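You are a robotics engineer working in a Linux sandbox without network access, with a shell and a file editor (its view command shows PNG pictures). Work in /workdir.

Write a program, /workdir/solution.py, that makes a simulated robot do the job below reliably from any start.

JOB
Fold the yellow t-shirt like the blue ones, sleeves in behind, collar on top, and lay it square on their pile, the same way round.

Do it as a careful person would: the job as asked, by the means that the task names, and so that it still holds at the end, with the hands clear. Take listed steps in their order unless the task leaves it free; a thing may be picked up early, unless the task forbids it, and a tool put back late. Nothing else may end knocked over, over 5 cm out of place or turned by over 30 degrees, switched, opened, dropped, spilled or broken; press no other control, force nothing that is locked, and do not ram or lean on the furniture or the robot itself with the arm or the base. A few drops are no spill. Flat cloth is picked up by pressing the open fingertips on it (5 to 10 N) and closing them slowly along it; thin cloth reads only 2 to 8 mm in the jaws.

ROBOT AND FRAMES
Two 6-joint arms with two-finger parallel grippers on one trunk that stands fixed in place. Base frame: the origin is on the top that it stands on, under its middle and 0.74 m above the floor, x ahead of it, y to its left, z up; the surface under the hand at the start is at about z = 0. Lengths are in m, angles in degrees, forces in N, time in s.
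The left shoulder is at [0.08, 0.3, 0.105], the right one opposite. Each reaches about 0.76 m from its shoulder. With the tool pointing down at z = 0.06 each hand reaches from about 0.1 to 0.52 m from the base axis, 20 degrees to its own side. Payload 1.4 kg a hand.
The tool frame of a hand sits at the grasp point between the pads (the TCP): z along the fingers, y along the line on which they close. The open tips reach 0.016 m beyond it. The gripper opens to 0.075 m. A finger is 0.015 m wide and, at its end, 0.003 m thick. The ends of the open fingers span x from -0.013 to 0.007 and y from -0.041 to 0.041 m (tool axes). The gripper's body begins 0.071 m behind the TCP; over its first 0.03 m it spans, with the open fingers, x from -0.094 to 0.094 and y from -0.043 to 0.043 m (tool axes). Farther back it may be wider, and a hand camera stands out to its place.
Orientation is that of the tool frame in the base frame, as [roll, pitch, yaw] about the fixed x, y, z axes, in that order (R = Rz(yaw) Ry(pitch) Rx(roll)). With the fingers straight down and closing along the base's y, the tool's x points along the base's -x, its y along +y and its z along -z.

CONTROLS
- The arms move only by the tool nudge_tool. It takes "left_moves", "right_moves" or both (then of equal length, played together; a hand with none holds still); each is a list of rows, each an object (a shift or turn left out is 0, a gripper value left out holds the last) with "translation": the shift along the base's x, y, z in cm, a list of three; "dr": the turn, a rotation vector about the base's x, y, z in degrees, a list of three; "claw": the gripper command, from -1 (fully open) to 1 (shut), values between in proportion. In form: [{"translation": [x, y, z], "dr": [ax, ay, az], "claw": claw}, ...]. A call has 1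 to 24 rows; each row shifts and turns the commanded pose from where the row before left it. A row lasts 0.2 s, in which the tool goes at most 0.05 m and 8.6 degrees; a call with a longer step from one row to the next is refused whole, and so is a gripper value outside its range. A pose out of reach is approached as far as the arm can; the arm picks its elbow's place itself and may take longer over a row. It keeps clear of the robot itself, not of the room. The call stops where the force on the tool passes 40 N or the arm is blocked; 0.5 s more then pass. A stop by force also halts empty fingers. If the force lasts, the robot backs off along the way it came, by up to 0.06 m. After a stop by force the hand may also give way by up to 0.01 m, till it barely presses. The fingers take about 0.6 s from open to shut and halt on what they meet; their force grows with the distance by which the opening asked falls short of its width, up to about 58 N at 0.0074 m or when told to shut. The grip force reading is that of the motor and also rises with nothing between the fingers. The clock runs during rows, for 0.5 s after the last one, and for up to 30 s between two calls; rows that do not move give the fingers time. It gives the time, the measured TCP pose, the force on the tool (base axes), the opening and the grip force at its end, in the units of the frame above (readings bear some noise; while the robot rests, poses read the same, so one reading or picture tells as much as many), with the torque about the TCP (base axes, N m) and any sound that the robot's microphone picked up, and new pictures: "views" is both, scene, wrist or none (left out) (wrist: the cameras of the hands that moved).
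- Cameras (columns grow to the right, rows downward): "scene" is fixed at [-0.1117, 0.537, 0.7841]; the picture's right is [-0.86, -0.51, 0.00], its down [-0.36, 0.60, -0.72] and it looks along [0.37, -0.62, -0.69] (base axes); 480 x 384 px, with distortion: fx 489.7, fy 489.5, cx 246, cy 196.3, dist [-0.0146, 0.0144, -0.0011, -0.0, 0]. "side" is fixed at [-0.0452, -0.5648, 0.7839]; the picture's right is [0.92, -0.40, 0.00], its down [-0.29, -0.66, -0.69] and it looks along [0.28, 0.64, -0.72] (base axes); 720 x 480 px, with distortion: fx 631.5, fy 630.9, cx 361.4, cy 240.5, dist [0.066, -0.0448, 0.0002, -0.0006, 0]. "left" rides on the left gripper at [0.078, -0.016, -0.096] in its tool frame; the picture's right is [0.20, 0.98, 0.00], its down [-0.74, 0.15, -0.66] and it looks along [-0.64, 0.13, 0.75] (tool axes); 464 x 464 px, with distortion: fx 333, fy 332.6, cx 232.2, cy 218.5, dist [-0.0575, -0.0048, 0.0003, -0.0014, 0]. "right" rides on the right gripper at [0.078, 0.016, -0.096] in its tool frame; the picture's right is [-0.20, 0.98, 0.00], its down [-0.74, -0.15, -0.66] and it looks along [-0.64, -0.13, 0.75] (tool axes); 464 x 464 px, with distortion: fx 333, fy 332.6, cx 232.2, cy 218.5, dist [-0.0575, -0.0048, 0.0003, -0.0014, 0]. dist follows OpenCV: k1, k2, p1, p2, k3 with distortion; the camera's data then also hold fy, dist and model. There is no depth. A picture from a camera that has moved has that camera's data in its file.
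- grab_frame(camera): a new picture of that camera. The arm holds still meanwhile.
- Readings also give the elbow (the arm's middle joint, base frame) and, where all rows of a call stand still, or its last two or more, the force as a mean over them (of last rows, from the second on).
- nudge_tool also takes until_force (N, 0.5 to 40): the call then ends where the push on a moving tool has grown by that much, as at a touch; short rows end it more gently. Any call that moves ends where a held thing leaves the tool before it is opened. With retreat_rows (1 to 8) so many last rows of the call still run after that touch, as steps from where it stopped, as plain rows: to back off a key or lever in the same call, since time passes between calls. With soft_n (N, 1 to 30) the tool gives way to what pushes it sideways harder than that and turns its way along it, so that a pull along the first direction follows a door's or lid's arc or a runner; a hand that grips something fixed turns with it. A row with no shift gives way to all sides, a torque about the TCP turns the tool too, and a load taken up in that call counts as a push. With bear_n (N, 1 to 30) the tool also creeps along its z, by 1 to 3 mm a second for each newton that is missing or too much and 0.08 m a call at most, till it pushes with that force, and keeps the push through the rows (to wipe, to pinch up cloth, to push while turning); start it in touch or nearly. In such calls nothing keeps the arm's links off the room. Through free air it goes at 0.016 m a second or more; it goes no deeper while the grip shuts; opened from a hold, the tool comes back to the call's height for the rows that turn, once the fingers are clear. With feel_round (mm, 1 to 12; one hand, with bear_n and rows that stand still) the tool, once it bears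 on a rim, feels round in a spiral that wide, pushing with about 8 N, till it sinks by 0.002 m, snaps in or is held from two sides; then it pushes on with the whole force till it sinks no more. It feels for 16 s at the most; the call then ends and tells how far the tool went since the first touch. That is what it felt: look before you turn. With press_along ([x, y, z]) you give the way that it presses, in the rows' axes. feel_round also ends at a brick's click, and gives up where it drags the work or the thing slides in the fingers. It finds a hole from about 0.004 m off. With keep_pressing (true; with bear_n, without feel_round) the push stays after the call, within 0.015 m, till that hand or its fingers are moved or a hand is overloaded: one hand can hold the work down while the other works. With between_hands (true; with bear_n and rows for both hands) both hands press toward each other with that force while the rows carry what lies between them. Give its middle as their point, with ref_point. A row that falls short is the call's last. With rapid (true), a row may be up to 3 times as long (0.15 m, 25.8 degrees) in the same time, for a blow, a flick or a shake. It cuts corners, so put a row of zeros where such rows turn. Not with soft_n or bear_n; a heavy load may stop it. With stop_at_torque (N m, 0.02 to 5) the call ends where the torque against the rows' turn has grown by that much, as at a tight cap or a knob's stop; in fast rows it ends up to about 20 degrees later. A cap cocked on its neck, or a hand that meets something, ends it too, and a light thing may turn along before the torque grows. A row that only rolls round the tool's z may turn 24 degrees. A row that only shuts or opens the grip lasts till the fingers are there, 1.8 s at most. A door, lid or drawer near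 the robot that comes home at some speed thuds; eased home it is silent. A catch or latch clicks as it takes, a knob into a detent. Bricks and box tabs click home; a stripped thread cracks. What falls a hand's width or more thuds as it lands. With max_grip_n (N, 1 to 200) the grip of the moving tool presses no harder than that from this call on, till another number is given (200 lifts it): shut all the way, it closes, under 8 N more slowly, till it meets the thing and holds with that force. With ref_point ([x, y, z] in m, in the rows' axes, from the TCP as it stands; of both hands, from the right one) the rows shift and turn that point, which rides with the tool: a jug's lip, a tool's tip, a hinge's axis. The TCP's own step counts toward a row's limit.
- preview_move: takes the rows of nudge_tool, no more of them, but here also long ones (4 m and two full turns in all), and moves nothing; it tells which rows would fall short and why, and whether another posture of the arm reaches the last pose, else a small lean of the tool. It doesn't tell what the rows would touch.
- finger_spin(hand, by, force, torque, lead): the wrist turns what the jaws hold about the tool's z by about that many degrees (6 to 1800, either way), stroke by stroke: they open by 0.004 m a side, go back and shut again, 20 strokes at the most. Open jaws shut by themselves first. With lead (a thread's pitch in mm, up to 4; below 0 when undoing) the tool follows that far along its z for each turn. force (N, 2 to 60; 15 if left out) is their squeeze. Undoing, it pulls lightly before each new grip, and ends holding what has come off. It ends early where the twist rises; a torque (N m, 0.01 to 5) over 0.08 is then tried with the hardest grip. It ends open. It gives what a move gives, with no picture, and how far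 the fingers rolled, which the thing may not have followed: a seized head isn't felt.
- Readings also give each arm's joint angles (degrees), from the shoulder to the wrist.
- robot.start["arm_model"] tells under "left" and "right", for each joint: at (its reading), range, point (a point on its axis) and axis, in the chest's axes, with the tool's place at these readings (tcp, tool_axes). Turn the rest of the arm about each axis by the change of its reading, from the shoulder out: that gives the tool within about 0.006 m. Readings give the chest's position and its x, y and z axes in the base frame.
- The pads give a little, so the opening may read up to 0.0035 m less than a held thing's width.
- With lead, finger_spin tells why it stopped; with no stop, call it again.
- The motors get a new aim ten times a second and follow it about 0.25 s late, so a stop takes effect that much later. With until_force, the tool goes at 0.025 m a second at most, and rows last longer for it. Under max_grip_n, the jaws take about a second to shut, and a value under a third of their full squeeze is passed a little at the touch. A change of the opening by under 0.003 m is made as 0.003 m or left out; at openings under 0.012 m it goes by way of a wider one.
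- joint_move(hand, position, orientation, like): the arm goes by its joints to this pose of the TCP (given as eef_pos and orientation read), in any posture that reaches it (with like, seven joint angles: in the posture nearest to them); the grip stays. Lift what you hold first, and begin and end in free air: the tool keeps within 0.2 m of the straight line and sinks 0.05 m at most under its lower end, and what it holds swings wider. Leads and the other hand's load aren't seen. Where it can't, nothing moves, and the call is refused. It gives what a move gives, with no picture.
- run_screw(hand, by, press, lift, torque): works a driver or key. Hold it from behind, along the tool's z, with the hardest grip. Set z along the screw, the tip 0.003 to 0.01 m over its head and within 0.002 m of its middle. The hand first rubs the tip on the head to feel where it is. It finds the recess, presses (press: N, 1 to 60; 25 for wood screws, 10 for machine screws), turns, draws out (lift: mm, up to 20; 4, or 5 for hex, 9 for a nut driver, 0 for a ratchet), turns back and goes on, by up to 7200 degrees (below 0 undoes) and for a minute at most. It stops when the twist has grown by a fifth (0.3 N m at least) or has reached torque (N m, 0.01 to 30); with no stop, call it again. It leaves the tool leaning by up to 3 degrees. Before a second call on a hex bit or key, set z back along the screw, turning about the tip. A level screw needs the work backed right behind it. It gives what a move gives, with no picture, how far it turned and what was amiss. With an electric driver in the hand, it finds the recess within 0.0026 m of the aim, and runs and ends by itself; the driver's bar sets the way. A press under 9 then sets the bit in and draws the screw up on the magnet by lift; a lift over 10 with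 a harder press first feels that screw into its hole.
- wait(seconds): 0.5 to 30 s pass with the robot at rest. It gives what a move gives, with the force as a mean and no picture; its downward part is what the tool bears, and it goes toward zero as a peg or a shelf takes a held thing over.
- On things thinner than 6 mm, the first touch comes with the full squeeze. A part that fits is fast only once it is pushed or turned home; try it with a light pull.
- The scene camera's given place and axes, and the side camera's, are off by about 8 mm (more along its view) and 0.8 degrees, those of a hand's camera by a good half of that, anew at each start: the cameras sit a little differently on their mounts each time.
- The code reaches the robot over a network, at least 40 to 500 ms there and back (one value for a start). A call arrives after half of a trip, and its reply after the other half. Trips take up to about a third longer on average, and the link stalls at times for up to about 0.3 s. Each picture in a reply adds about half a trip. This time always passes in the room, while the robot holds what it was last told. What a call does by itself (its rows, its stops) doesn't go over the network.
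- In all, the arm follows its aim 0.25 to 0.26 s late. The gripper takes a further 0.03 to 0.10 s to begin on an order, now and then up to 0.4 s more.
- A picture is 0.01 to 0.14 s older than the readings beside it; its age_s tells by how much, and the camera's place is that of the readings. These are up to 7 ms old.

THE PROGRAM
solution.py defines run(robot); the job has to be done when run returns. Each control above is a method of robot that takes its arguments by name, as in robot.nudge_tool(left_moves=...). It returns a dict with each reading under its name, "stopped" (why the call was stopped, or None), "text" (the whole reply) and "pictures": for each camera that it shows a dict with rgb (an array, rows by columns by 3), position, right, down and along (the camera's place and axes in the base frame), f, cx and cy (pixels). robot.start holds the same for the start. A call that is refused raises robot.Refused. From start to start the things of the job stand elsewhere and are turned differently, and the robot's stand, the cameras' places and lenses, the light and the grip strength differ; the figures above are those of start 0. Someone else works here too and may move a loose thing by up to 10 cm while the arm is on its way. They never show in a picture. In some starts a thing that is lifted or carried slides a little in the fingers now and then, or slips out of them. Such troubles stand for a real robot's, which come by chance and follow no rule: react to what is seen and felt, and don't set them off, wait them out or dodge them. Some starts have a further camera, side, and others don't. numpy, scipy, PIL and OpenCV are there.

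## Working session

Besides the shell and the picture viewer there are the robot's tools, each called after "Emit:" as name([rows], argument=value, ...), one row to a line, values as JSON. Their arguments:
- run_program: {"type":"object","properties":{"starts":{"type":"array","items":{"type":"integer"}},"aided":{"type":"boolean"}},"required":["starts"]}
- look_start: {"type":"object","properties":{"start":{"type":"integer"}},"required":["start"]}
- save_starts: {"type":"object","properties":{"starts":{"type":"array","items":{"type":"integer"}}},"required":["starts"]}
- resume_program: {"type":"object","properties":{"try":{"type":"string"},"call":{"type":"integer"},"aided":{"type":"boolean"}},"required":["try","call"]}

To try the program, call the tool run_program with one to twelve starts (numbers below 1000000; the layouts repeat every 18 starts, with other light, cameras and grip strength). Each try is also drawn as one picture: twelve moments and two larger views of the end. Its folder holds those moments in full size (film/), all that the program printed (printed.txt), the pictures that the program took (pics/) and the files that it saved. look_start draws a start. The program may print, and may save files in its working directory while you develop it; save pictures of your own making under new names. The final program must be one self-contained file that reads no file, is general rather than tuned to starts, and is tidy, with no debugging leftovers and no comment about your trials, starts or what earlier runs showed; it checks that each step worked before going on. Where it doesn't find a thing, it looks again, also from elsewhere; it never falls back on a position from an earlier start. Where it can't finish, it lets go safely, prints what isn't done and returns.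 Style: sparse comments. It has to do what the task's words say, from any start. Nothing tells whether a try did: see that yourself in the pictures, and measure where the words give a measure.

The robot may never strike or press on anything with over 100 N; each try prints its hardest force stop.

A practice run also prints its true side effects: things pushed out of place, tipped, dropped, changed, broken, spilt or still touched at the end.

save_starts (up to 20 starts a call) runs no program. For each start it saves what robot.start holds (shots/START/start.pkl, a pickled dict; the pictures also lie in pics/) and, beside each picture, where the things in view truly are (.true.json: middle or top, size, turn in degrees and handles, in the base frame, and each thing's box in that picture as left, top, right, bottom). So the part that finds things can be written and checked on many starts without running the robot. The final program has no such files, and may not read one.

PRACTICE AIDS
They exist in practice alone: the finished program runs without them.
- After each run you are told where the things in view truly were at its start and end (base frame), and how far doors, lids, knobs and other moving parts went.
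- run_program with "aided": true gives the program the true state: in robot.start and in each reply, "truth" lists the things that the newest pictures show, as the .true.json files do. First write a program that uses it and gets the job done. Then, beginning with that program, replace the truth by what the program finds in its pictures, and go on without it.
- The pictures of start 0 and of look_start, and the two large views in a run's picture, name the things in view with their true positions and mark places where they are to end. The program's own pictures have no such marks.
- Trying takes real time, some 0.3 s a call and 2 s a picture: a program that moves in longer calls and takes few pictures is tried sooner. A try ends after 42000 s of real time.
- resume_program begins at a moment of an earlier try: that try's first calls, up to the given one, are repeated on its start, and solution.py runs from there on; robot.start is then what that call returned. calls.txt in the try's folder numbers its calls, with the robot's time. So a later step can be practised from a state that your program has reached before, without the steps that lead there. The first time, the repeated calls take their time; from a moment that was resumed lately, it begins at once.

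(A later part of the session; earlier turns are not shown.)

```bash
cd /workdir; cat src/g_job.py
```

```text
# The job: spread the t-shirt face down, fold in both sides, fold it in half and lay it on the pile.

MOST_MOVES = 90


class Untidy(Exception):
    """The cloth doesn't lie as the next step needs it, so it has to be spread anew."""


def assignments(grasps, *later):
    """The ways to share the grasps among the hands, the easiest first."""
    stations = [([g.held for g in grasps], [g.inward for g in grasps]), *later]
    costs = {hands: sum(holding_cost(hands, *s) for s in stations)
             + sum(dist(g.held, foot(h)[:2]) for h, g in zip(hands, grasps)) for hands in choices(len(grasps))}
    return [{h: grasps[hands.index(h)] for h in HANDS if h in hands}
            for hands in sorted(costs, key=costs.get) if costs[hands] < min(costs.values()) + 20]


def expected_pair(frame, apart, deeper=0., wider=0.):
    return [Grasp(frame((x, deeper)), frame.v, wider=wider) for x in (-apart / 2, apart / 2)]


def side_by_side(pair, costs):
    """The ways to share a pair of grasps among the hands, the easier first."""
    return [dict(zip(HANDS, pair[::s])) for cost, s in sorted(zip(costs, (1, -1))) if cost < 250]


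class Job:
    def __init__(self, robot):
        self.rig = Rig(robot)
        self.room = self.shape = self.grasps = self.kept = None
        self.place = np.array([.3, 0])
        self.anchors, self.released, self.shunned = [], [], []
        self.moves = self.misses = self.drapes = self.lays = self.repeats = self.pulls = 0

    def observe(self, radius=.28, height=None):
        rig = self.rig
        views = rig.look(dist(GRID, self.place) < radius)
        for _ in range(6):
            shape = Shape(rig, views, height)
            if shape.area < .01:
                region = rig.table
            elif len(views) == 2:
                region = shape.depth > -.04
            elif shape.hidden.sum() > 25 and len(views) < 8:
                region = morph(shape.hidden, cv2.MORPH_DILATE, .025)
            else:
                break
            views += rig.look(region, views)
        else:
            raise Unfinished('the yellow t-shirt was not found')
        if self.follow_pile(views):
            shape = Shape(rig, views, height)
        self.shape, self.place = shape, shape.middle
        shape.deeper = .006 * min(self.misses, 2)
        shape.shun(self.shunned)
        note(self, views, shape)

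    def follow_pile(self, views):
        """Measures the pile anew if enough of it shows, and looks again if it seems to have been moved."""
        rig = self.rig
        for again in (True, False):
            seen = Pile(views, rig.table, rig.pile)
            astray = (seen.mask & (abs(rig.pile.outside(GRID) - .085) < .05)).sum() * CELL ** 2 > .001
            log('PILE score %.2f' % seen.score, 'astray' * bool(astray), 'moved', rig.pile.frame.own(seen.middle), 'turn %.0f' % np.degrees(wrap(angle(seen.way) - angle(rig.pile.way))))
            if seen.score < .22 and not astray:
                return False
            if not again or seen.apart(rig.pile) < .02:
                break
            views = views + rig.look(np.minimum(seen.outside(GRID), rig.pile.outside(GRID)) < .04, views)
        rig.pile = seen
        if seen.apart(self.room.pile) > .02:
            self.room = Room(rig)
        return True

    def feasible(self, options, release):
        """The hands, path and postures of the first option that the arms can reach."""
        for grasps, path in options:
            Q = self.rig.plan(grasps, path, release)
            if Q is not None:
                return grasps, path, Q
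        return None

    def perform(self, plan, release=SWEEP, pace=.025, turn_back=False):
        """Carries out the plan, if there is one."""
        if plan is None:
            return False
        if self.moves >= MOST_MOVES:
            raise Unfinished('the t-shirt could not be folded neatly and stacked')
        self.grasps, path, Q = plan
        self.moves += 1
        self.kept = self.rig.handle(self.grasps, Q, release, pace, turn_back)
        if self.kept is None:
            self.misses += 1
            self.shunned += [g.edge for g in self.grasps.values()] * (self.misses > 1)
        else:
            self.misses, self.shunned = 0, []
            self.released = [path[-1][h][0][:2] for h in self.kept]
        return True

    def act(self, options, release=SWEEP, **manner):
        return self.perform(self.feasible(options, release), release, **manner)

    def leeway(self):
        """A factor on all tolerances, which grows as the moves run out."""
        return 1 + hinge(self.moves / MOST_MOVES - .5)

    def shuns(self, grasps):
        return sum(dist(g.edge, p) < .03 for g in grasps for p in self.shunned)

    # Spreading.

    def laying_path(self, grasps, span, length, frame):
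        """Lifts the cloth till it hangs free, then draws it down onto the table."""
        held = [g.held for g in grasps.values()]
        middle, half = np.mean(held, 0), (held[0] - held[-1]) / 2
        turn, jaws, twists = laying_turns(grasps, frame)
        start = frame((0, length + .02))
        top, low = length + .03 + .6 * self.rig.ground(start, .06), .05 + self.rig.ground(middle)
        stops = [(middle + (start - middle) * t ** 1.5, low + (top - low) * min(1, 1.25 * t), t)
                 for t in np.linspace(0, 1, 6)[1:]]
        stops += [(start + (frame((0, .045)) - start) * t, top + (.035 - top) * t, 1) for t in np.linspace(0, 1, 6)[1:]]
        slant, path = -span / 2 * (frame.u @ frame.v) * at(frame.v, 1), []
        for m, z, t in stops:
            arm = at(heading(angle(half) + turn * t) * (dist(half, 0) * (1 - t) + span / 2 * t)) + t * min(z / .15, 1) * slant
            path.append({h: (at(m, z) + SIDE[h] * arm, rotated(g.inward, twists[h] * t)) for h, g in grasps.items()})
        return path + [{h: (at(frame((SIDE[h] * (span / 2 - .005 * (span > 0)), 0)), .01), jaws[h]) for h in grasps}]

    def lay(self, grasps, span, length, frame):
        """Lays the cloth down in this frame, if the arms can reach."""
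        if not self.act([(grasps, self.laying_path(grasps, span, length, frame))], pace=.04):
            return False
        if self.kept and length > .2:
            self.place, self.pulls = frame((0, length / 2)), 0
        if self.kept is not None:
            self.drapes = self.drapes + 1 if len(grasps) == len(self.kept) == 1 else 0
        return True

    def lay_out(self, grasps, span, length):
        """Lays the cloth where both hands can get at its corners."""
        frames = lay_frames()
        cost = self.room.floor(frames, lattice(max(.17, .85 * span), .01, length))
        cost += 1.5 * dist(frames((0, length / 2)), (.27, 0))
        pairs = [[(s * (span / 2 + .02), 0), (s * .115, .275)] for s in (1, -1)] if span else [[(0, 0), (0, length)]]
        for pair in pairs:
            cost += easiest(([frames(p) for p in pair], [None] * 2))
            cost += sum(self.room.crowding(frames(p), .08) for p in pair) / 4 / len(pairs)
        log('LAY', 'span %.3f cost %.1f' % (span, cost.min()))
        return any(self.lay(hands, span, length, frames[i]) for hands in assignments(grasps)
                   for i in best_frames(frames, cost + laying_cost(frames, hands, span, length), 25))

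    def pinching_cost(self, found):
        grasps = [g for g, _, _ in found]
        return easiest(([g.held for g in grasps], [g.inward for g in grasps])) + 10 * self.shuns(grasps) + sum(
            doubt + 30 * self.rig.hazard(g.edge, g.inward) ** 2
            + (2 + 3 * self.lays) * any(dist(g.edge, p) < .06 for p in self.released) for g, _, doubt in found)

    def just_held(self, found):
        return all(any(dist(g.edge, p) < .06 for p in self.released) for g, _, _ in found)

    def hang_by_side(self, lie, insistence):
        """Hangs the t-shirt from one side's hem corner and cuff, and lays it down, face down if it can."""
        sites, plans, slant = self.room.sites, [], heading(np.radians((17, 17, 14.5, 19.5)[self.lays % 4]))
        for s in (1, -1):
            found = [lie.grasp((name, s)) for name in ('hem', 'cuff')]
            again = all(found) and self.just_held(found)
            if not all(found) or again and self.repeats > 1:
                continue
            (first, hem, _), (second, cuff, _) = found
            span, base = dist(hem, cuff) + .025, self.room.costs - self.room.costs.min() + self.pinching_cost(found)
            for (awkward, grasps), flip in product(zip((0, 12), assignments([first, second])), (1, -1)):
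                shirts = Frame(sites.origin, flip * sites.u, sites.v)
                line = unit(cuff - hem) * (1 if grasps['left'] is second else -1)
                frames = Frame(shirts((hem + cuff) / 2), shirts.direction(line), shirts.direction(slant * (-s, 1)))
                cost = base + awkward + laying_cost(frames, grasps, span, .41) + insistence * (flip * lie.face() > 0)
                plans += [(cost[i], grasps, span, frames[i], [(p, shirts[i](p)) for p in (hem, cuff)], again, sites[i], flip)
                          for i in best_frames(frames, cost, 60)]
        for cost, grasps, span, frame, anchors, again, site, flip in sorted(plans, key=lambda plan: plan[0])[:12]:
            log('SIDE LAY cost %.1f span %.3f face' % (cost, span), lie.face(), 'then', flip * lie.face(), *[a[0] for a in anchors], 'site', site(CENTRE), np.degrees(angle(site.v)).round(), 'slant %.1f again %d' % (np.degrees(angle(slant)), again))
            if cost < 140 and self.lay(grasps, span, .41, frame):
                self.anchors, self.repeats = anchors * (self.kept == HANDS), again * (self.repeats + 1)
                return True
        self.repeats = 0
        return False

    def draw_out(self, lie, flat):
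        """Lifts an edge of the outspread t-shirt, pulls it taut and draws the t-shirt a little way by it."""
        plans, shirt = [], lie.frame
        drag, aside, turn = (g.ravel() for g in np.meshgrid(np.arange(VARIANT['drag'], .17, .02), (-.3, 0, .3), np.linspace(-1.5, 1.5, 5)))
        for names, out in EDGES:
            found = [lie.grasp(name, .3) for name in names]
            if not all(found):
                continue
            (first, a, _), (second, b, _) = found
            middle, far, span = (a + b) / 2, CENTRE - .12 * out, dist(a, b) + VARIANT['span']
            pulls = drag[:, None] * (shirt.direction(out) + aside[:, None] * shirt.direction(across(out)))
            edges = upright(lie.place(far) + shirt.direction(middle - far) + pulls, rotated(shirt.v, turn * drag))
            shirts = upright(edges(-middle), edges.v)
            gain = sum(np.clip(lie.lack(name), 0, 1.6) ** 2 for name in names) + (1 - lie.size) @ abs(out) / .06
            base = (self.room.folding_cost(shirts) - self.room.costs.min()) / (1 if flat else 2)
            base += (30 * self.just_held(found) - 25 * gain) * (not flat)
            base += self.pinching_cost([(g, p, 0) for g, p, _ in found]) + drag * (150 + 200 * abs(aside) + 50 * abs(turn))
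            for awkward, grasps in zip((0, 12), assignments([first, second])):
                line = unit(b - a) * (1 if grasps['left'] is second else -1)
                frames = Frame(edges.origin, edges.direction(line), edges.direction(-out))
                cost = base + awkward + laying_cost(frames, grasps, span, VARIANT['lift'])
                plans += [(cost[i], grasps, span, frames[i], shirts[i](CENTRE), names, gain, drag[i], aside[i], turn[i]) for i in best_frames(frames, cost, 40)]
        for cost, grasps, span, frame, place, names, *more in sorted(plans, key=lambda plan: plan[0])[:5]:
            log('PULL cost %.1f span %.3f' % (cost, span), names[1], 'gain, drag, aside, turn', np.array(more), 'lift', VARIANT['lift'])
            if cost < (90 if flat else 40) and self.lay(grasps, span, VARIANT['lift'], frame):
                self.place = place
                return True
        return False

    def hang_by_pair(self, lie):
        """Hangs the t-shirt from two known points, such that one side's hem corner and cuff come to lie free."""
        options = []
        for found in combinations([g for g in map(lie.grasp, POINTS) if g], 2):
            (first, a, _), (second, b, _) = found
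            normal = across(unit(b - a))
            free = max(min(exposure(POINTS[name, s][0], normal, (a - CENTRE) @ normal) for name in ('hem', 'cuff'))
                       for s in (1, -1))
            cost = self.pinching_cost(found) + 12 * self.just_held(found)
            if dist(a, b) > .22 and free > .012 and cost < 25:
                length = abs((OUTLINE - a) @ normal).max()
                options.append((cost - 100 * min(free, .05), [first, second], min(dist(a, b) + .015, .43), length))
        log('PAIR', len(options))
        return any(self.lay_out(*option[1:]) for option in sorted(options, key=lambda o: o[0])[:2])

    def hang_by_tips(self):
        """The end that hangs lowest is a corner, and what hangs lowest from a corner is the one opposite."""
        shape, released = self.shape, self.released
        cost = .3 * shape.bluntness + .004 * np.minimum(*(reach_cost(h, shape.rim) for h in HANDS))
        if len(released) == 1:
            ends = [shape.grasp(cost + s * dist(shape.rim, released[0])) for s in (1, -1)]
            length = dist(ends[0].edge, ends[1].edge)
            log('TIPS', 'length %.3f' % length)
            if length > (.35 if self.drapes > 1 else .395) and self.pinching_cost([(g, 0, 0) for g in ends]) < 30:
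                if self.lay_out(ends, min(length - .003, .43), .27):
                    return True
            if self.drapes < 3:
                cost = cost - dist(shape.rim, released[0])
            else:
                released, self.drapes = [g.edge for g in ends], 0
        if len(released) == 2:
            aside = abs((shape.rim - released[0]) @ across(unit(released[1] - released[0])))
            cost = cost - aside + sum(hinge(.12 - dist(shape.rim, p)) for p in released)
        cost = cost + 10 * (self.rig.hazard(shape.rim, shape.inward) >= 1)
        for _ in range(6):
            grasp = shape.grasp(cost)
            if cost.min() < 5 and self.lay_out([grasp], 0, .44):
                return True
            cost = cost + (dist(shape.rim, grasp.edge) < .05)
        return False

    def hang_by_middle(self):
        """Picks the cloth up with both fingers on it, which leaves what lies under it in place."""
        rig, points = self.rig, self.shape.points
        cost = .003 * np.minimum(*(reach_cost(h, points) for h in HANDS)) - lookup(self.shape.depth, points)
        p = points[(cost + hinge(.04 - abs(rig.pile.outside(points)))).argmin()]
        level = rig.ground(p) - .006 * (1 + min(self.misses, 2))
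        log('MIDDLE')
        return any(self.lay_out([Grasp(p - .009 * d, d, level, 0)], 0, .4) for d in (across(unit(p)), unit(p)))

    def spread(self):
        """Works on till the t-shirt lies flat and face down where it can be folded."""
        self.lays = self.pulls = 0
        while True:
            lie, self.anchors = Lie(self.shape, self.anchors), []
            log('LIE area %.3f error %.1f flap %.2f wrinkles %.0f rough %.2f size' % (self.shape.area, 1000 * lie.error, lie.flap, 1000 * self.shape.wrinkles, lie.roughness()), lie.size, 'at', lie.frame(CENTRE), np.degrees(angle(lie.frame.v)).round(), 'print', self.shape.print is not None, 'face', lie.face())
            flat = lie.roughness() < self.leeway() + .05 * hinge(self.lays - 1)
            if lie.face() < 0 and lie.unfolded and flat and self.can_finish(lie):
                return lie
            known = lie.known and self.lays < 6
            if known and lie.face() < 0 and lie.unfolded and self.shape.area > .093 and self.pulls < 3 and self.draw_out(lie, flat):
                self.pulls += self.kept is not None
            elif known and self.hang_by_side(lie, 80 if lie.roughness() < 1.3 else 20 + 15 * self.lays):
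                self.lays += self.kept is not None
            elif known and self.hang_by_pair(lie):
                self.lays += self.lays > 0
            elif self.hang_by_tips() or self.hang_by_middle():
                self.lays = min(self.lays, 2)
            else:
                raise Unfinished('the yellow t-shirt is out of reach')
            self.observe()

    # Folding.

    def folding_path(self, grasps, on, normal, height, arch):
        """Takes the grasped points over a line to their mirror images."""
        path = []
        for t in np.linspace(0, 1, 7)[1:]:
            path.append({})
            for h, g in grasps.items():
                d, goal = (g.held - on) @ normal, mirrored(g.inward, 0, normal)
                jaws = rotated(g.inward, t * wrap(angle(goal) - angle(g.inward), np.pi)) if t < 1 else goal
                z = self.rig.ground(g.held) * (1 - t) + height + arch * d * np.sin(np.pi * t)
                path[-1][h] = at(g.held - t * (2 * d + g.slack) * normal, z), jaws
        return path

    def side_tips(self, shirt, size, s, first=True):
        """Pinches at the hem corner and cuff of one side, as far as they lie beyond the line of its fold."""
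        tips = []
        for name, out in (('hem', (s * .85, -.53)), ('cuff', (s * .96, .27))):
            own, inward = POINTS[name, s]
            g = self.shape.grasp_tip(shirt(own * size), shirt.direction(out), .055, -.6 * s * shirt.u)
            g.slack = first * .6 * np.clip(s * (own + BITE * inward - shirt.own(g.held))[0], 0, .03)
            tips += [g] * bool(s * shirt.own(g.edge)[0] > FOLD + (.02 if first else .03))
        return tips

    def side_options(self, shirt, s, tips, height):
        on, normal = shirt((s * FOLD, 0)), s * shirt.u
        ends = [mirrored(g.held, on, normal) for g in tips], [mirrored(g.inward, 0, normal) for g in tips]
        return ((hands, self.folding_path(hands, on, normal, height, .9)) for hands in assignments(tips, ends))

    def towing_options(self, how, pair):
        pulls = np.linspace(0, abs(how.shift), 5)[1:]
        for grasps in side_by_side(pair(how.towed, PAIR), self.room.towing_costs(how)):
            yield grasps, [{h: (at(g.pinched - d * g.inward, z), g.inward) for h, g in grasps.items()}
                           for d, z in zip(pulls, (.022, .022, .022, .012))]

    def doubling_options(self, how, pair):
        for grasps in side_by_side(pair(how.collar, PAIR, .006), self.room.doubling_costs(how)):
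            yield grasps, self.folding_path(grasps, how.collar((0, how.line)), -how.collar.v, .022, .7)

    def halving_plan(self, strip, length, pair):
        """The easiest way to fold the strip in half such that the pile can be reached afterwards, and its first move."""
        ways = [Halving(strip, length, shift) for shift in Halving.SHIFTS]
        for how in sorted(ways, key=self.room.halving_cost)[:6]:
            log('HALVING %.2f cost %.0f' % (how.shift, self.room.halving_cost(how)))
            plan = (self.feasible(self.carrying_options(how.packet, PACKET[1], expected_pair), WITHDRAW)
                    and self.feasible(self.doubling_options(how, expected_pair if how.shift else pair), VARIANT['half']))
            if plan and how.shift:
                plan = self.feasible(self.towing_options(how, pair), VARIANT['half'])
            if plan:
                return how, plan
        return None, None

    def can_finish(self, lie):
        """Whether the t-shirt could be folded where it lies and then be brought to the pile."""
        shirt = lie.frame
        log('FOLDING COST', self.room.folding_cost(shirt), self.room.costs.min())
        if self.room.folding_cost(shirt) > self.room.costs.min() + 60 + 15 * self.lays:
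            return False
        sides = {s: self.side_tips(shirt, lie.size, s) for s in (1, -1)}
        if all(len(tips) == 2 and self.feasible(self.side_options(shirt, s, tips, .015), SWEEP) for s, tips in sides.items()):
            if all(self.halving_plan(shirt, STRIP, expected_pair)):
                return True
        self.room.avoid(shirt)
        return False

    def follow(self, shirt, kept):
        """The t-shirt's frame, shifted so that a part of its rim that wasn't handled lies on the rim again."""
        frames, moved = nearby(shirt(CENTRE), shirt.v, .04, .15)
        misfit = np.mean([np.log1p((lookup(self.shape.depth, frames(p - CENTRE)) / .006) ** 2) for p in kept], 0)
        best = (misfit + 4 * moved).argmin()
        log('FOLLOW', shirt.own(frames.origin[best]) - CENTRE, 'turn %.2f misfit %.2f' % (frames.v[best] @ shirt.u, misfit[best]))
        if misfit[best] > 1.2:
            raise Untidy('the t-shirt has shifted')
        return upright(frames[best](-CENTRE), frames.v[best])

    def fold_side(self, shirt, size, s, height):
        for tries in range(5):
            tips = self.side_tips(shirt, size, s, not tries)
            if not tips:
                return shirt
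            rim = shirt.own(self.shape.rim[::5])
            log('FOLD SIDE', s, [shirt.own(g.edge) for g in tips])
            if tries == 4 or not self.act(self.side_options(shirt, s, tips, height)):
                break
            self.observe(.26, .008)
            shirt = self.follow(shirt, rim[s * rim[:, 0] < .05])
        raise Untidy('a side is not folded in')

    def fold_in_half(self, way):
        for _ in range(6):
            box = Box(self.shape, way)
            log('BOX', box.size, 'filled %.2f jut %.3f crooked %.3f wrinkles %.0f' % (box.filled, box.jut, box.crooked, 1000 * self.shape.wrinkles), 'rough %.2f' % box.unevenness())
            if box.unevenness() > STRICT * self.leeway():
                break
            how, plan = self.halving_plan(box.frame, box.size[1], self.shape.grasp_pair)
            if not self.perform(plan, VARIANT['half'], turn_back=True):
                break
            log('TOW' if how.shift else 'HALF')
            if self.kept:
                self.place = box.middle + how.shift * box.way if how.shift else how.packet((0, PACKET[1] / 2))
            self.observe(.18, .014)
            packet = Box(self.shape, -box.way)
            if packet.size[1] < .3:
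                return packet
        raise Untidy('the t-shirt is not folded in half')

    def fold(self, lie):
        shirt = lie.frame
        first = min((1, -1), key=lambda s: min((dist(shirt((s * .15, .15)), p) for p in self.released), default=0))
        shirt = self.fold_side(shirt, lie.size, first, .011)
        shirt = self.fold_side(shirt, lie.size, -first, .018)
        return self.fold_in_half(shirt.v)

    # Stacking.

    def carrying_path(self, grasps, end, target, length):
        """Peels one end up till the cloth hangs free, then draws it down onto the pile."""
        held = np.array([g.pinched for g in grasps.values()])
        ends = np.array([target(end.own(p)) for p in held])
        turn, middle, last = swing(held[0] - held[1], ends[0] - ends[1]), held.mean(0), ends.mean(0)
        top, hang = Pile.HEIGHT, length - .011 - end.own(middle)[1]
        lifted, start, high = middle + .8 * hang * end.v, last + (hang + .035) * target.v, top + hang + .035
        stops = [(middle + (lifted - middle) * t ** 1.3, .02 + (high - .02) * t, 0) for t in (.25, .5, .75, 1)]
        stops += [(lifted + (start - lifted) * t, high, t) for t in (.2, .4, .6, .8, .96, 1)]
        stops += [(last + (v + .005) * target.v, top + v, 1) for v in np.linspace(hang + .02, .045, 4)]
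        path = [{h: (at(m + rotated(p - middle, turn * t), z), rotated(end.v, turn * t)) for h, p in zip(grasps, held)}
                for m, z, t in stops]
        return path + [{h: (at(p, top + .018), target.v) for h, p in zip(grasps, ends)}]

    def carrying_options(self, packet, length, pair, ends=(True, False)):
        """By the collar end the hands hold every layer shut; by the folded edge the shoulders may open a little."""
        ways = [(cost, collar, s) for collar in ends for s, cost in zip((1, -1), self.room.carrying_costs(packet, length, collar))]
        for (cost, collar, s), apart in product(sorted(ways)[:3], (PAIR, PAIR - .006)):
            end, target = (end_of(frame, length, collar) for frame in (packet, self.rig.pile.berth(length + .012 * collar - .004 * (not collar))))
            grasps = dict(zip(HANDS, pair(end, apart + .008 * (not collar), 0, .015 * collar)[::s]))
            for g in grasps.values():
                g.thickness = .004 if collar else g.thickness
            log('BY', 'collar' if collar else 'fold', s, 'cost %.0f' % cost)
            if cost < 250:
                yield grasps, self.carrying_path(grasps, end, target, length)

    def carry(self, box):
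        """Takes the folded cloth to the pile, if it is neat."""
        rig = self.rig
        for _ in range(5):
            report(self, box)
            if max(box.roughness(PACKET - (.008, 0)), box.off_centre() / .022) > 1.3 * STRICT * self.leeway():
                break
            region = rig.pile.outside(GRID) < .05
            views = rig.look(region)
            self.follow_pile(views + rig.look(region, views))
            log('CARRY')
            options = self.carrying_options(box.frame, box.size[1], self.shape.grasp_pair, (True, False)[self.misses % 2:])
            if not self.act(options, WITHDRAW, turn_back=True):
                break
            if self.kept == HANDS:
                return
            self.observe(.16, .014)
            box = Box(self.shape, box.way)
        raise Untidy('the folded t-shirt was not brought to the pile')

    def inspect(self):
        """Checks that the cloth lies neatly and square on the pile."""
        self.place = self.rig.pile.middle
        self.observe(.15, Pile.HEIGHT + .014)
        pile = self.rig.pile
        box = Box(self.shape, pile.way)
        turn = abs(wrap(angle(box.way) - angle(pile.way)))
        edges = abs(pile.frame.own(box.middle)) + abs(box.size * (1 + .5 * turn) - PACKET) / 2
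        report(self, box, 'mis %.2f' % max(edges.max() / .022, turn / .17))
        if max(edges.max() / .022, turn / .17, box.roughness(PACKET), box.off_centre() / .025) > self.leeway():
            raise Untidy('the folded t-shirt does not lie neatly on the pile')

    def work(self):
        shape = Shape(self.rig, self.rig.survey())
        self.room, self.place = Room(self.rig), shape.middle if shape.area else self.place
        self.observe(.2)
        while True:
            try:
                self.carry(self.fold(self.spread()))
                return self.inspect()
            except Untidy as why:
                log('UNTIDY', why)
                self.moves += 1
                if self.moves > MOST_MOVES - 10:
                    raise Unfinished(why)
                self.released, self.drapes = [], 0
                self.observe(.22)
```

```bash
cd /workdir; cat src/e_shirt.py src/f_room.py
```

```text
# The t-shirt. Its own coordinates run across from the middle and up from the hem.

HALF = np.array([(.143, 0), (.143, .215), (.185, .205), (.228, .285), (.125, .348), (.048, .383), (0, .372)])
OUTLINE = symmetric(HALF)
BODY = np.delete(OUTLINE, [2, 3, 9, 10], 0)
CENTRE = np.array([0, .19])
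HEM_CORNER, CUFF, PRINT = HALF[0], HALF[3], np.array([0, .232])
POINTS = {(name, s): (HALF[i] * (s, 1), unit(inward) * (s, 1)) for s in (1, -1) for name, i, inward in (
    ('hem', 0, (-1, 1)), ('cuff', 3, (-7, -2)), ('shoulder', 4, (-1, -2)), ('neck', 5, (0, -1)))}
EDGES = [((('hem', s), ('cuff', s)), heading(-.25) * (s, 1)) for s in (1, -1)] + [((('hem', 1), ('hem', -1)), np.array([0, -1.]))]
SHEET = np.array([.33, 0])


def rim(mask):
    contours = cv2.findContours(mask.astype(np.uint8), cv2.RETR_EXTERNAL, cv2.CHAIN_APPROX_NONE)[0]
    return ORIGIN + CELL * max(contours, key=len)[:, 0, ::-1]


def mirrored(p, on, normal):
    return p - 2 * ((p - on) @ normal) * normal


IN_SHIRT, IN_BODY = (depth_in(fill(polygon - CENTRE + SHEET)) for polygon in (OUTLINE, BODY))
STITCHES = np.vstack([along(OUTLINE, .03), OUTLINE]) - CENTRE
BULKS = GRID[::20, ::20][IN_SHIRT[::20, ::20] > 0] - SHEET
SURE = np.where(lookup(IN_BODY, STITCHES + SHEET) > -.015, 1, .5)


def cover(p, normal, offset):
    """How far inside the cloth from the other side of a fold a point of the t-shirt lies."""
    p = p - CENTRE
    return lookup(IN_SHIRT, p - 2 * (p @ normal - offset) * normal + SHEET)


def exposure(p, normal, offset):
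    return .02 if abs((p - CENTRE) @ normal - offset) < .03 else -cover(p, normal, offset)


class Shape:
    """What the cameras show of the t-shirt from above, and how each point of its rim could be pinched."""

    def __init__(self, rig, views, height=None):
        maps = [Colours(v, height or rig.ground(GRID) + .005) for v in views]
        self.seen = sum(m.seen for m in maps)
        votes = sum((m.yellow > .22) & m.seen for m in maps)
        against = sum((m.yellow <= .22) & (m.light > 3.1) & m.seen for m in maps)
        mask = (votes > 0) & (against <= self.seen // 4) & morph(rig.table, cv2.MORPH_DILATE, .1)
        mask = largest(morph(morph(mask, cv2.MORPH_OPEN, .002), cv2.MORPH_CLOSE, .004))
        self.mask = ndimage.binary_fill_holes(mask)
        self.points, self.depth = GRID[self.mask], depth_in(self.mask)
        self.area = len(self.points) * CELL ** 2
        self.hidden = (self.seen == 0) & (self.depth > -.01)
        reds = [GRID[morph((m.red > .5) & (m.light > 2.8) & m.seen & (self.depth > .004), cv2.MORPH_OPEN, .002)] for m in maps]
        reds = [red.mean(0) for red in reds if len(red) > max(25, .6 * max(map(len, reds)))]
        self.print = np.mean(reds, 0) if reds else None
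        blue = (sum((m.blue > 0) & m.seen for m in maps) > .3 * self.seen) & (rig.pile.outside(GRID) > .02)
        self.printed = bool(reds) or morph(blue & (self.depth > .01), cv2.MORPH_OPEN, .002).sum() > 15
        plain = [m.seen & (self.depth > .012) & (m.yellow > .22) for m in maps]
        shading = sum(abs(blur(m.light, 1.5, k) - blur(m.light, 6, k)) * k for m, k in zip(maps, plain))
        self.wrinkles = shading.sum() / (np.sum(plain) + 1)
        if self.area:
            self.rim, self.middle = rim(self.mask), self.points.mean(0)
            soft = blur(self.mask, 10)
            self.bluntness = lookup(soft, self.rim)
            self.inward = unit(lookup(np.stack(np.gradient(soft), -1), self.rim))
            self.risk, self.deeper = .1 * rig.hazard(self.rim, self.inward), 0.

    def shun(self, places):
        for p in places:
            self.risk += .03 * (dist(self.rim, p) < .025)

    def grasp(self, cost, bias=0.):
        """The pinch at the point of the rim that costs least."""
        i = (cost + self.risk).argmin()
        inward = unit(self.inward[i] + bias)
        return Grasp(self.rim[i] + self.deeper * inward, inward)

    def grasp_tip(self, near, out, within=.04, bias=0.):
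        """The pinch near a place at the point that stands out farthest in a direction."""
        return self.grasp(2 * hinge(dist(self.rim, near) - within) - (self.rim - near) @ out, bias)

    def grasp_pair(self, frame, apart, deeper=0., wider=0.):
        """Two pinches side by side on the edge on which the frame stands, the left one first."""
        u, v = frame.own(self.points).T
        return [Grasp(frame((x, v[abs(u - x) < .008].min(initial=.03) + self.deeper + deeper)), frame.v, wider=wider)
                for x in np.array([-.5, .5]) * (apart - .5 * self.deeper)]


class Lie:
    """The t-shirt's outline, shrunk by wrinkles and with at most one fold, fitted to a shape."""

    def __init__(self, shape, anchors=()):
        self.shape, rng = shape, np.random.default_rng(0)
        self.edge = shape.rim[np.linspace(0, len(shape.rim) - 1, 56).astype(int)]
        self.anchors = list(anchors) + [(PRINT, shape.print)] * (shape.print is not None)
        turns = np.radians(range(0, 360, 12))
        X = np.array([(0, 0, a, b, d, .97, .97) for a, b, d in product(turns, turns, (0, .03, .06, .09, .12, .16))]
                     + [(0, 0, a, 0, .3, s, s) for a in turns for s in (.88, .97)])
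        seeds = []
        for x in X[np.argsort(self.misfit(X, .03))[:600]]:
            if all(abs(wrap(x[2] - x[3] - s[2] + s[3])) > .4 or abs(x[4] - s[4]) > .05 for s in seeds):
                seeds.append(x)
        X = np.array(seeds[:24])
        for spread in .88 ** np.arange(28):
            trials = X[:, None] + spread * rng.normal(size=(len(X), 60, 7)) * (.012, .012, .12, .15, .018, .025, .025)
            trials[:, 0] = X
            trials[..., 3:5] *= np.where(trials[..., 4:5] < 0, -1, 1)
            cost = self.misfit(trials, .015 + .015 * spread)
            X = trials[np.arange(len(X)), cost.argmin(1)][np.argsort(cost.min(1))[:max(4, int(34 * spread))]]
        self.error = self.misfit(X[0], .015)
        self.origin, self.turn, self.normal, self.offset, self.size = (a[0] for a in self.unpack(X[0]))
        self.flap = ((BULKS * self.size) @ self.normal > self.offset).mean()
        self.unfolded = self.flap < .12
        self.offset = .3 if self.unfolded else self.offset
        self.known = self.error < .012 + .5 * np.clip(shape.area - .06, 0, .009) and shape.area > .056
        v = heading(self.turn + np.pi / 2)
        self.frame = upright(self.origin - v * CENTRE[1] * self.size[1], v)

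    def unpack(self, X):
        X = X[..., None, :]
        normal, offset, turn, size = heading(X[..., 3]), X[..., 4], X[..., 2] - X[..., 3], X[..., 5:]
        beyond = dot(BULKS, normal) - offset
        alone = 1 - .5 * (lookup(IN_SHIRT, BULKS - 2 * beyond[..., None] * normal + SHEET) > 0)
        middle = ((BULKS - 2 * hinge(beyond)[..., None] * normal) * alone[..., None]).sum(-2) / alone.sum(-1)[..., None]
        return self.shape.middle + X[..., :2] - rotated(middle[..., None, :], turn), turn, normal, offset, size

    def misfit(self, X, scale):
        origin, turn, normal, offset, size = self.unpack(X)

        def laid(p):
            p = p * size
            return origin + rotated(p - 2 * hinge(dot(p, normal) - offset)[..., None] * normal, turn)

        def loss(e):
            return np.log1p((e / scale) ** 2).mean(-1)

        p = rotated(self.edge - origin, -turn)
        room = offset - dot(p, normal)
        both = p / size + SHEET, (p + 2 * room[..., None] * normal) / size + SHEET
        shirt, body = (np.minimum(room, np.maximum(*(lookup(f, q) for q in both))) for f in (IN_SHIRT, IN_BODY))
        total = loss(np.maximum(hinge(-shirt) + .5 * hinge(shirt), body)) + loss(.11 * (size[..., 0, :] - 1))
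        total += loss(hinge(-lookup(self.shape.depth, laid(STITCHES))) * SURE)
        if self.anchors:
            own, places = np.moveaxis(self.anchors, 1, 0)
            total += .15 * np.minimum(*(loss(hinge(dist(laid(own * (s, 1) - CENTRE), places) - .03)) for s in (1, -1)))
        return scale * np.sqrt(total)

    def place(self, p):
        p = (p - CENTRE) * self.size
        return self.origin + rotated(p - 2 * hinge(p @ self.normal - self.offset)[..., None] * self.normal, self.turn)

    def lack(self, name):
        """Under 1 if the cloth reaches nearly as far out at a hem corner or cuff as it would lying flat."""
        place = self.origin + self.frame.direction(POINTS[name][0] - CENTRE)
        return -lookup(self.shape.depth, place) / {'hem': .03, 'cuff': .055}[name[0]]

    def roughness(self):
        """Under 1 if the t-shirt lies flat enough to be folded."""
        return max(self.error / .0085, self.flap / .07, self.shape.wrinkles / .038, (.118 - self.shape.area) / .009,
                   (1 - self.size.min()) / .06, *map(self.lack, product(('hem', 'cuff'), (1, -1))))

    def face(self):
        """1 if the main part lies front up, -1 if front down, 0 if that can't be told."""
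        beyond = (PRINT - CENTRE) @ self.normal - self.offset
        if abs(beyond) < .03 or not self.shape.printed and cover(PRINT, self.normal, self.offset) > -.015:
            return 0
        return (1 if self.shape.printed else -1) * (1 if beyond < 0 else -1)

    def grasp(self, name, trust=None):
        """A grasp at a named point, the point of the t-shirt that it holds and the doubt of that; None if not free."""
        own, inward = POINTS[name]
        place = self.place(own)
        grasp = self.shape.grasp_tip(place, unit(place - self.place(own + .01 * inward)))
        off, held = dist(grasp.edge, place), own + BITE * inward
        if off > (.095 if trust else .06) or exposure(own + .015 * inward, self.normal, self.offset) < .01:
            return None
        slip = rotated(grasp.held - self.place(held), -self.turn)
        if (held - CENTRE) @ self.normal > self.offset:
            slip = mirrored(slip, 0, self.normal)
        slip = slip - inward * min(slip @ inward, 0)
        return grasp, held + (trust or (.9 if self.unfolded else .5)) * slip, (300 if self.unfolded else 100) * hinge(off - .015)


class Box:
    """The rectangle that folded cloth fills, with a frame on the middle of the edge opposite the collar."""

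    def __init__(self, shape, way):
        self.shape = shape
        self.middle, self.way, self.size = fit_box(shape.points, way)
        self.frame = upright(self.middle - self.way * self.size[1] / 2, self.way)
        self.filled = shape.area / self.size.prod()
        self.jut = (abs(upright(self.middle, self.way).own(shape.rim)) - self.size / 2).max()
        u, v = self.frame.own(shape.points).T
        rows = [u[abs(v - y) < .005] for y in np.arange(.025, self.size[1] - .045, .01)]
        self.sides = np.array([(-row.min(initial=0), row.max(initial=0)) for row in rows] or [(0, 0)])
        self.crooked = np.ptp(self.sides, axis=0).max()

    def roughness(self, size):
        """Under 1 if the cloth fills a rectangle of about this size with nothing sticking out."""
        return max(*abs(self.size - size) / .024, (1 - self.filled) / .11, self.jut / .015)

    def unevenness(self):
        """Under 1 if the cloth lies in a straight strip with both its sides folded in."""
        return max(abs(self.size[0] - .16) / .018, abs(self.size[1] - STRIP) / .03, self.crooked / .022)

    def off_centre(self):
        """How far the print lies from the middle line, if it shows below the collar."""
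        if self.shape.print is None:
            return np.inf
        u, v = self.frame.own(self.shape.print)
        return abs(u) if v < .1 else np.inf


# Choosing where on the table to work.

FOLD, STRIP, LAP = .087, .37, .01
PACKET = np.array([.172, .189])


def lay_frames():
    """Every way to lay a held edge down: its middle, its direction from right to left, and the way the cloth trails."""
    x, y, a, s = (g.ravel() for g in np.meshgrid(np.arange(.06, .6, .02), np.arange(-.44, .45, .02),
                                                 np.radians(np.arange(-30, 211, 10)), (1, -1)))
    return Frame(np.c_[x, y], heading(a), s[:, None] * across(heading(a)))


def best_frames(frames, cost, within):
    """The cheapest frames, each clearly apart from those before it."""
    limit, cost = cost.min() + within, cost.copy()
    for _ in range(5):
        i = cost.argmin()
        if cost[i] < limit:
            yield i
        cost[dist(frames.origin, frames.origin[i]) + .25 * dist(frames.v, frames.v[i]) < .08] = np.inf


def lattice(width, first, last):
    return list(product(np.linspace(-.5, .5, 5) * width, np.linspace(first, last, 7)))


def swing(start, end):
    """How far the line from the right hand to the left one turns without the arms crossing."""
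    return wrap(angle(end) - np.pi / 2) - wrap(angle(start) - np.pi / 2)


def laying_turns(grasps, frame):
    """How far the hands swing round each other in a lay, and for each the jaws' last direction and their turn."""
    two = len(grasps) == 2
    turn = swing(grasps['left'].held - grasps['right'].held, frame.u) if two else 0
    jaws = {h: unit(frame.direction((-.7 * SIDE[h] * two, 1))) for h in grasps}
    return turn, jaws, {h: turn + wrap(angle(jaws[h]) - angle(g.inward) - turn, np.pi) for h, g in grasps.items()}


def laying_cost(frames, grasps, span, length):
    turn, jaws, twists = laying_turns(grasps, frames)
    ends = {h: frames((SIDE[h] * span / 2, 0)) for h in grasps}
    starts = {h: p + (length + .02) * frames.v for h, p in ends.items()}
    cost = sum(holding_cost(tuple(grasps), [ends[h] - t * jaws[h] for h in grasps], jaws.values()) for t in (0, .04)) / 2
    for h, g in grasps.items():
        r = dist(starts[h], foot(h)[:2])
        cost += (hinge(r - .58) / .03) ** 2 + (hinge(.24 - r) / .03) ** 2 + (hinge(.07 - starts[h][:, 0]) / .03) ** 2
        cost += .3 * wrist_turn(h, g.held, g.inward, ends[h], twists[h])
    hanging = np.array([frames((t * span, length + .02)) for t in np.linspace(-.6, .6, 7)])
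    cost += (hinge(.045 - np.minimum(dist(hanging, 0) - POLE[0, 3], gap_to_bases(at(hanging)) + .02).min(0)) / .008) ** 2
    return cost + (crossing_cost(*starts.values()) + .3 * turn ** 2 if len(grasps) == 2 else 0)


def end_of(packet, length, collar):
    """The frame on a packet's collar end or on its folded edge, looking inward."""
    return upright(packet((0, length)), -packet.v) if collar else packet


class Halving:
    """Folding a strip's collar over onto its hem, after towing the strip along the table by one of its ends."""
    SHIFTS = .035 * np.arange(-7, 6)

    def __init__(self, strip, length, shift):
        self.shift, self.line = shift, length / 2 + LAP
        self.towed = strip if shift < 0 else upright(strip((0, length)), -strip.v)
        self.collar = upright(strip((0, length + shift)), -strip.v)
        self.packet = upright(self.collar((0, self.line + .013)), -strip.v)


class Room:
    """How well each place suits the folding, given the table, what lies on it and the arms' reach."""

    def __init__(self, rig):
        self.pile = rig.pile
        self.unfit = blur(600 * hinge(.01 - depth_in(rig.table)) + 25 * rig.ground(GRID, .015) / Pile.HEIGHT
                          + 40 * (TO_STAND < 0) + 150 * rig.clutter, 4)
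        landing = {}
        for collar, s in product((True, False), (1, -1)):
            end = end_of(self.pile.berth(PACKET[1]), PACKET[1], collar)
            keys = {h: [key(at(end((-s * SIDE[h] * PAIR / 2, v)), z), end.v, SIDE_BY_SIDE[kind])
                        for v, z, kind in ((.2, .24, RELEASE), (.095, .14, LOOSE), (.015, .06, RELEASE))] for h in HANDS}
            landing[collar, s] = .4 * solve(rig, keys, close=True)[2] + 35 * (not collar)
        self.landing = {how: min(cost - min(landing.values()), 100) for how, cost in landing.items()}
        log('LANDING', np.round(list(landing.values())))
        x, y, a = np.meshgrid(np.arange(.14, .58, .015), np.arange(-.39, .4, .015), np.arange(24) * np.pi / 12, indexing='ij')
        sites = upright(np.stack([x, y], -1) - CENTRE[1] * heading(a), heading(a))
        cost = self.folding_cost(sites)
        cost = ndimage.gaussian_filter(cost.clip(0, cost.min() + 120), (.8, .8, .45), mode=('nearest', 'nearest', 'wrap'))
        self.sites, self.costs = (part[cost < cost.min() + 70] for part in (sites, cost))

    def avoid(self, shirt):
        self.costs += 20 * (dist(self.sites(CENTRE), shirt(CENTRE)) + .2 * dist(self.sites.v, shirt.v) < .06)

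    def floor(self, frame, points):
        return np.mean([lookup(self.unfit, frame(p)) for p in points], 0)

    def crowding(self, p, room):
        return np.clip((room - self.pile.outside(p)) / .001, 0, 40)

    def folding_cost(self, shirt):
        """How hard it is to fold a t-shirt that lies in this frame and to bring it to the pile."""
        cost = 2 * self.floor(shirt, lattice(.2, -.03, .4)) + self.floor(shirt, along(OUTLINE, .08))
        for s in (1, -1):
            ends = [POINTS[name, s][0] - (s * .012, 0) for name in ('hem', 'cuff')]
            places, folded = [shirt(p) for p in ends], [shirt((2 * s * FOLD - u, v)) for u, v in ends]
            cost = cost + easiest((places, [shirt.u] * 2), (folded, [shirt.u] * 2))
            cost = cost + sum(np.minimum(self.crowding(p, .06), 15 + hinge(self.pile.outside(p) + .035) / .001) for p in places)
        return cost + np.min([self.halving_cost(Halving(shirt, STRIP, shift)) for shift in Halving.SHIFTS], 0)

    def pair_costs(self, end, *stations):
        """Costs of holding an end at places along the strip, with the left hand on the left and on the right."""
        cost = sum(self.crowding(end((u, v)), .045 if v else .055) for u in (-.07, .07) for v, _ in stations)
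        return [cost + sum(weight * pair_cost(end((0, v + .012)), s * end.v) for v, weight in stations) for s in (1, -1)]

    def towing_costs(self, how):
        return self.pair_costs(how.towed, (0, 1), (-abs(how.shift), .3))

    def doubling_costs(self, how):
        return self.pair_costs(how.collar, (0, 1), (how.line, .1), (2 * how.line - .025, .4))

    def carrying_costs(self, packet, length, collar):
        end, way = end_of(packet, length, collar), self.pile.way * (-1 if collar else 1)
        turns = {s: angle(s * way) - angle(s * end.v) for s in (1, -1)}
        return [cost + self.landing[collar, s] + 2 * turn ** 2 + (hinge(abs(turn) - 2.3) / .13) ** 2
                for (s, turn), cost in zip(turns.items(), self.pair_costs(end, (0, 1)))]

    def halving_cost(self, how):
        cost = np.minimum(*self.doubling_costs(how))
        cost = cost + np.min([self.carrying_costs(how.packet, PACKET[1], collar) for collar in (True, False)], (0, 1))
        if how.shift:
            cost = cost + 10 + 10 * (how.shift > 0) + 20 * abs(how.shift) + np.minimum(*self.towing_costs(how))
        return cost + 3 * self.floor(how.packet, lattice(.2, 0, .2))
```

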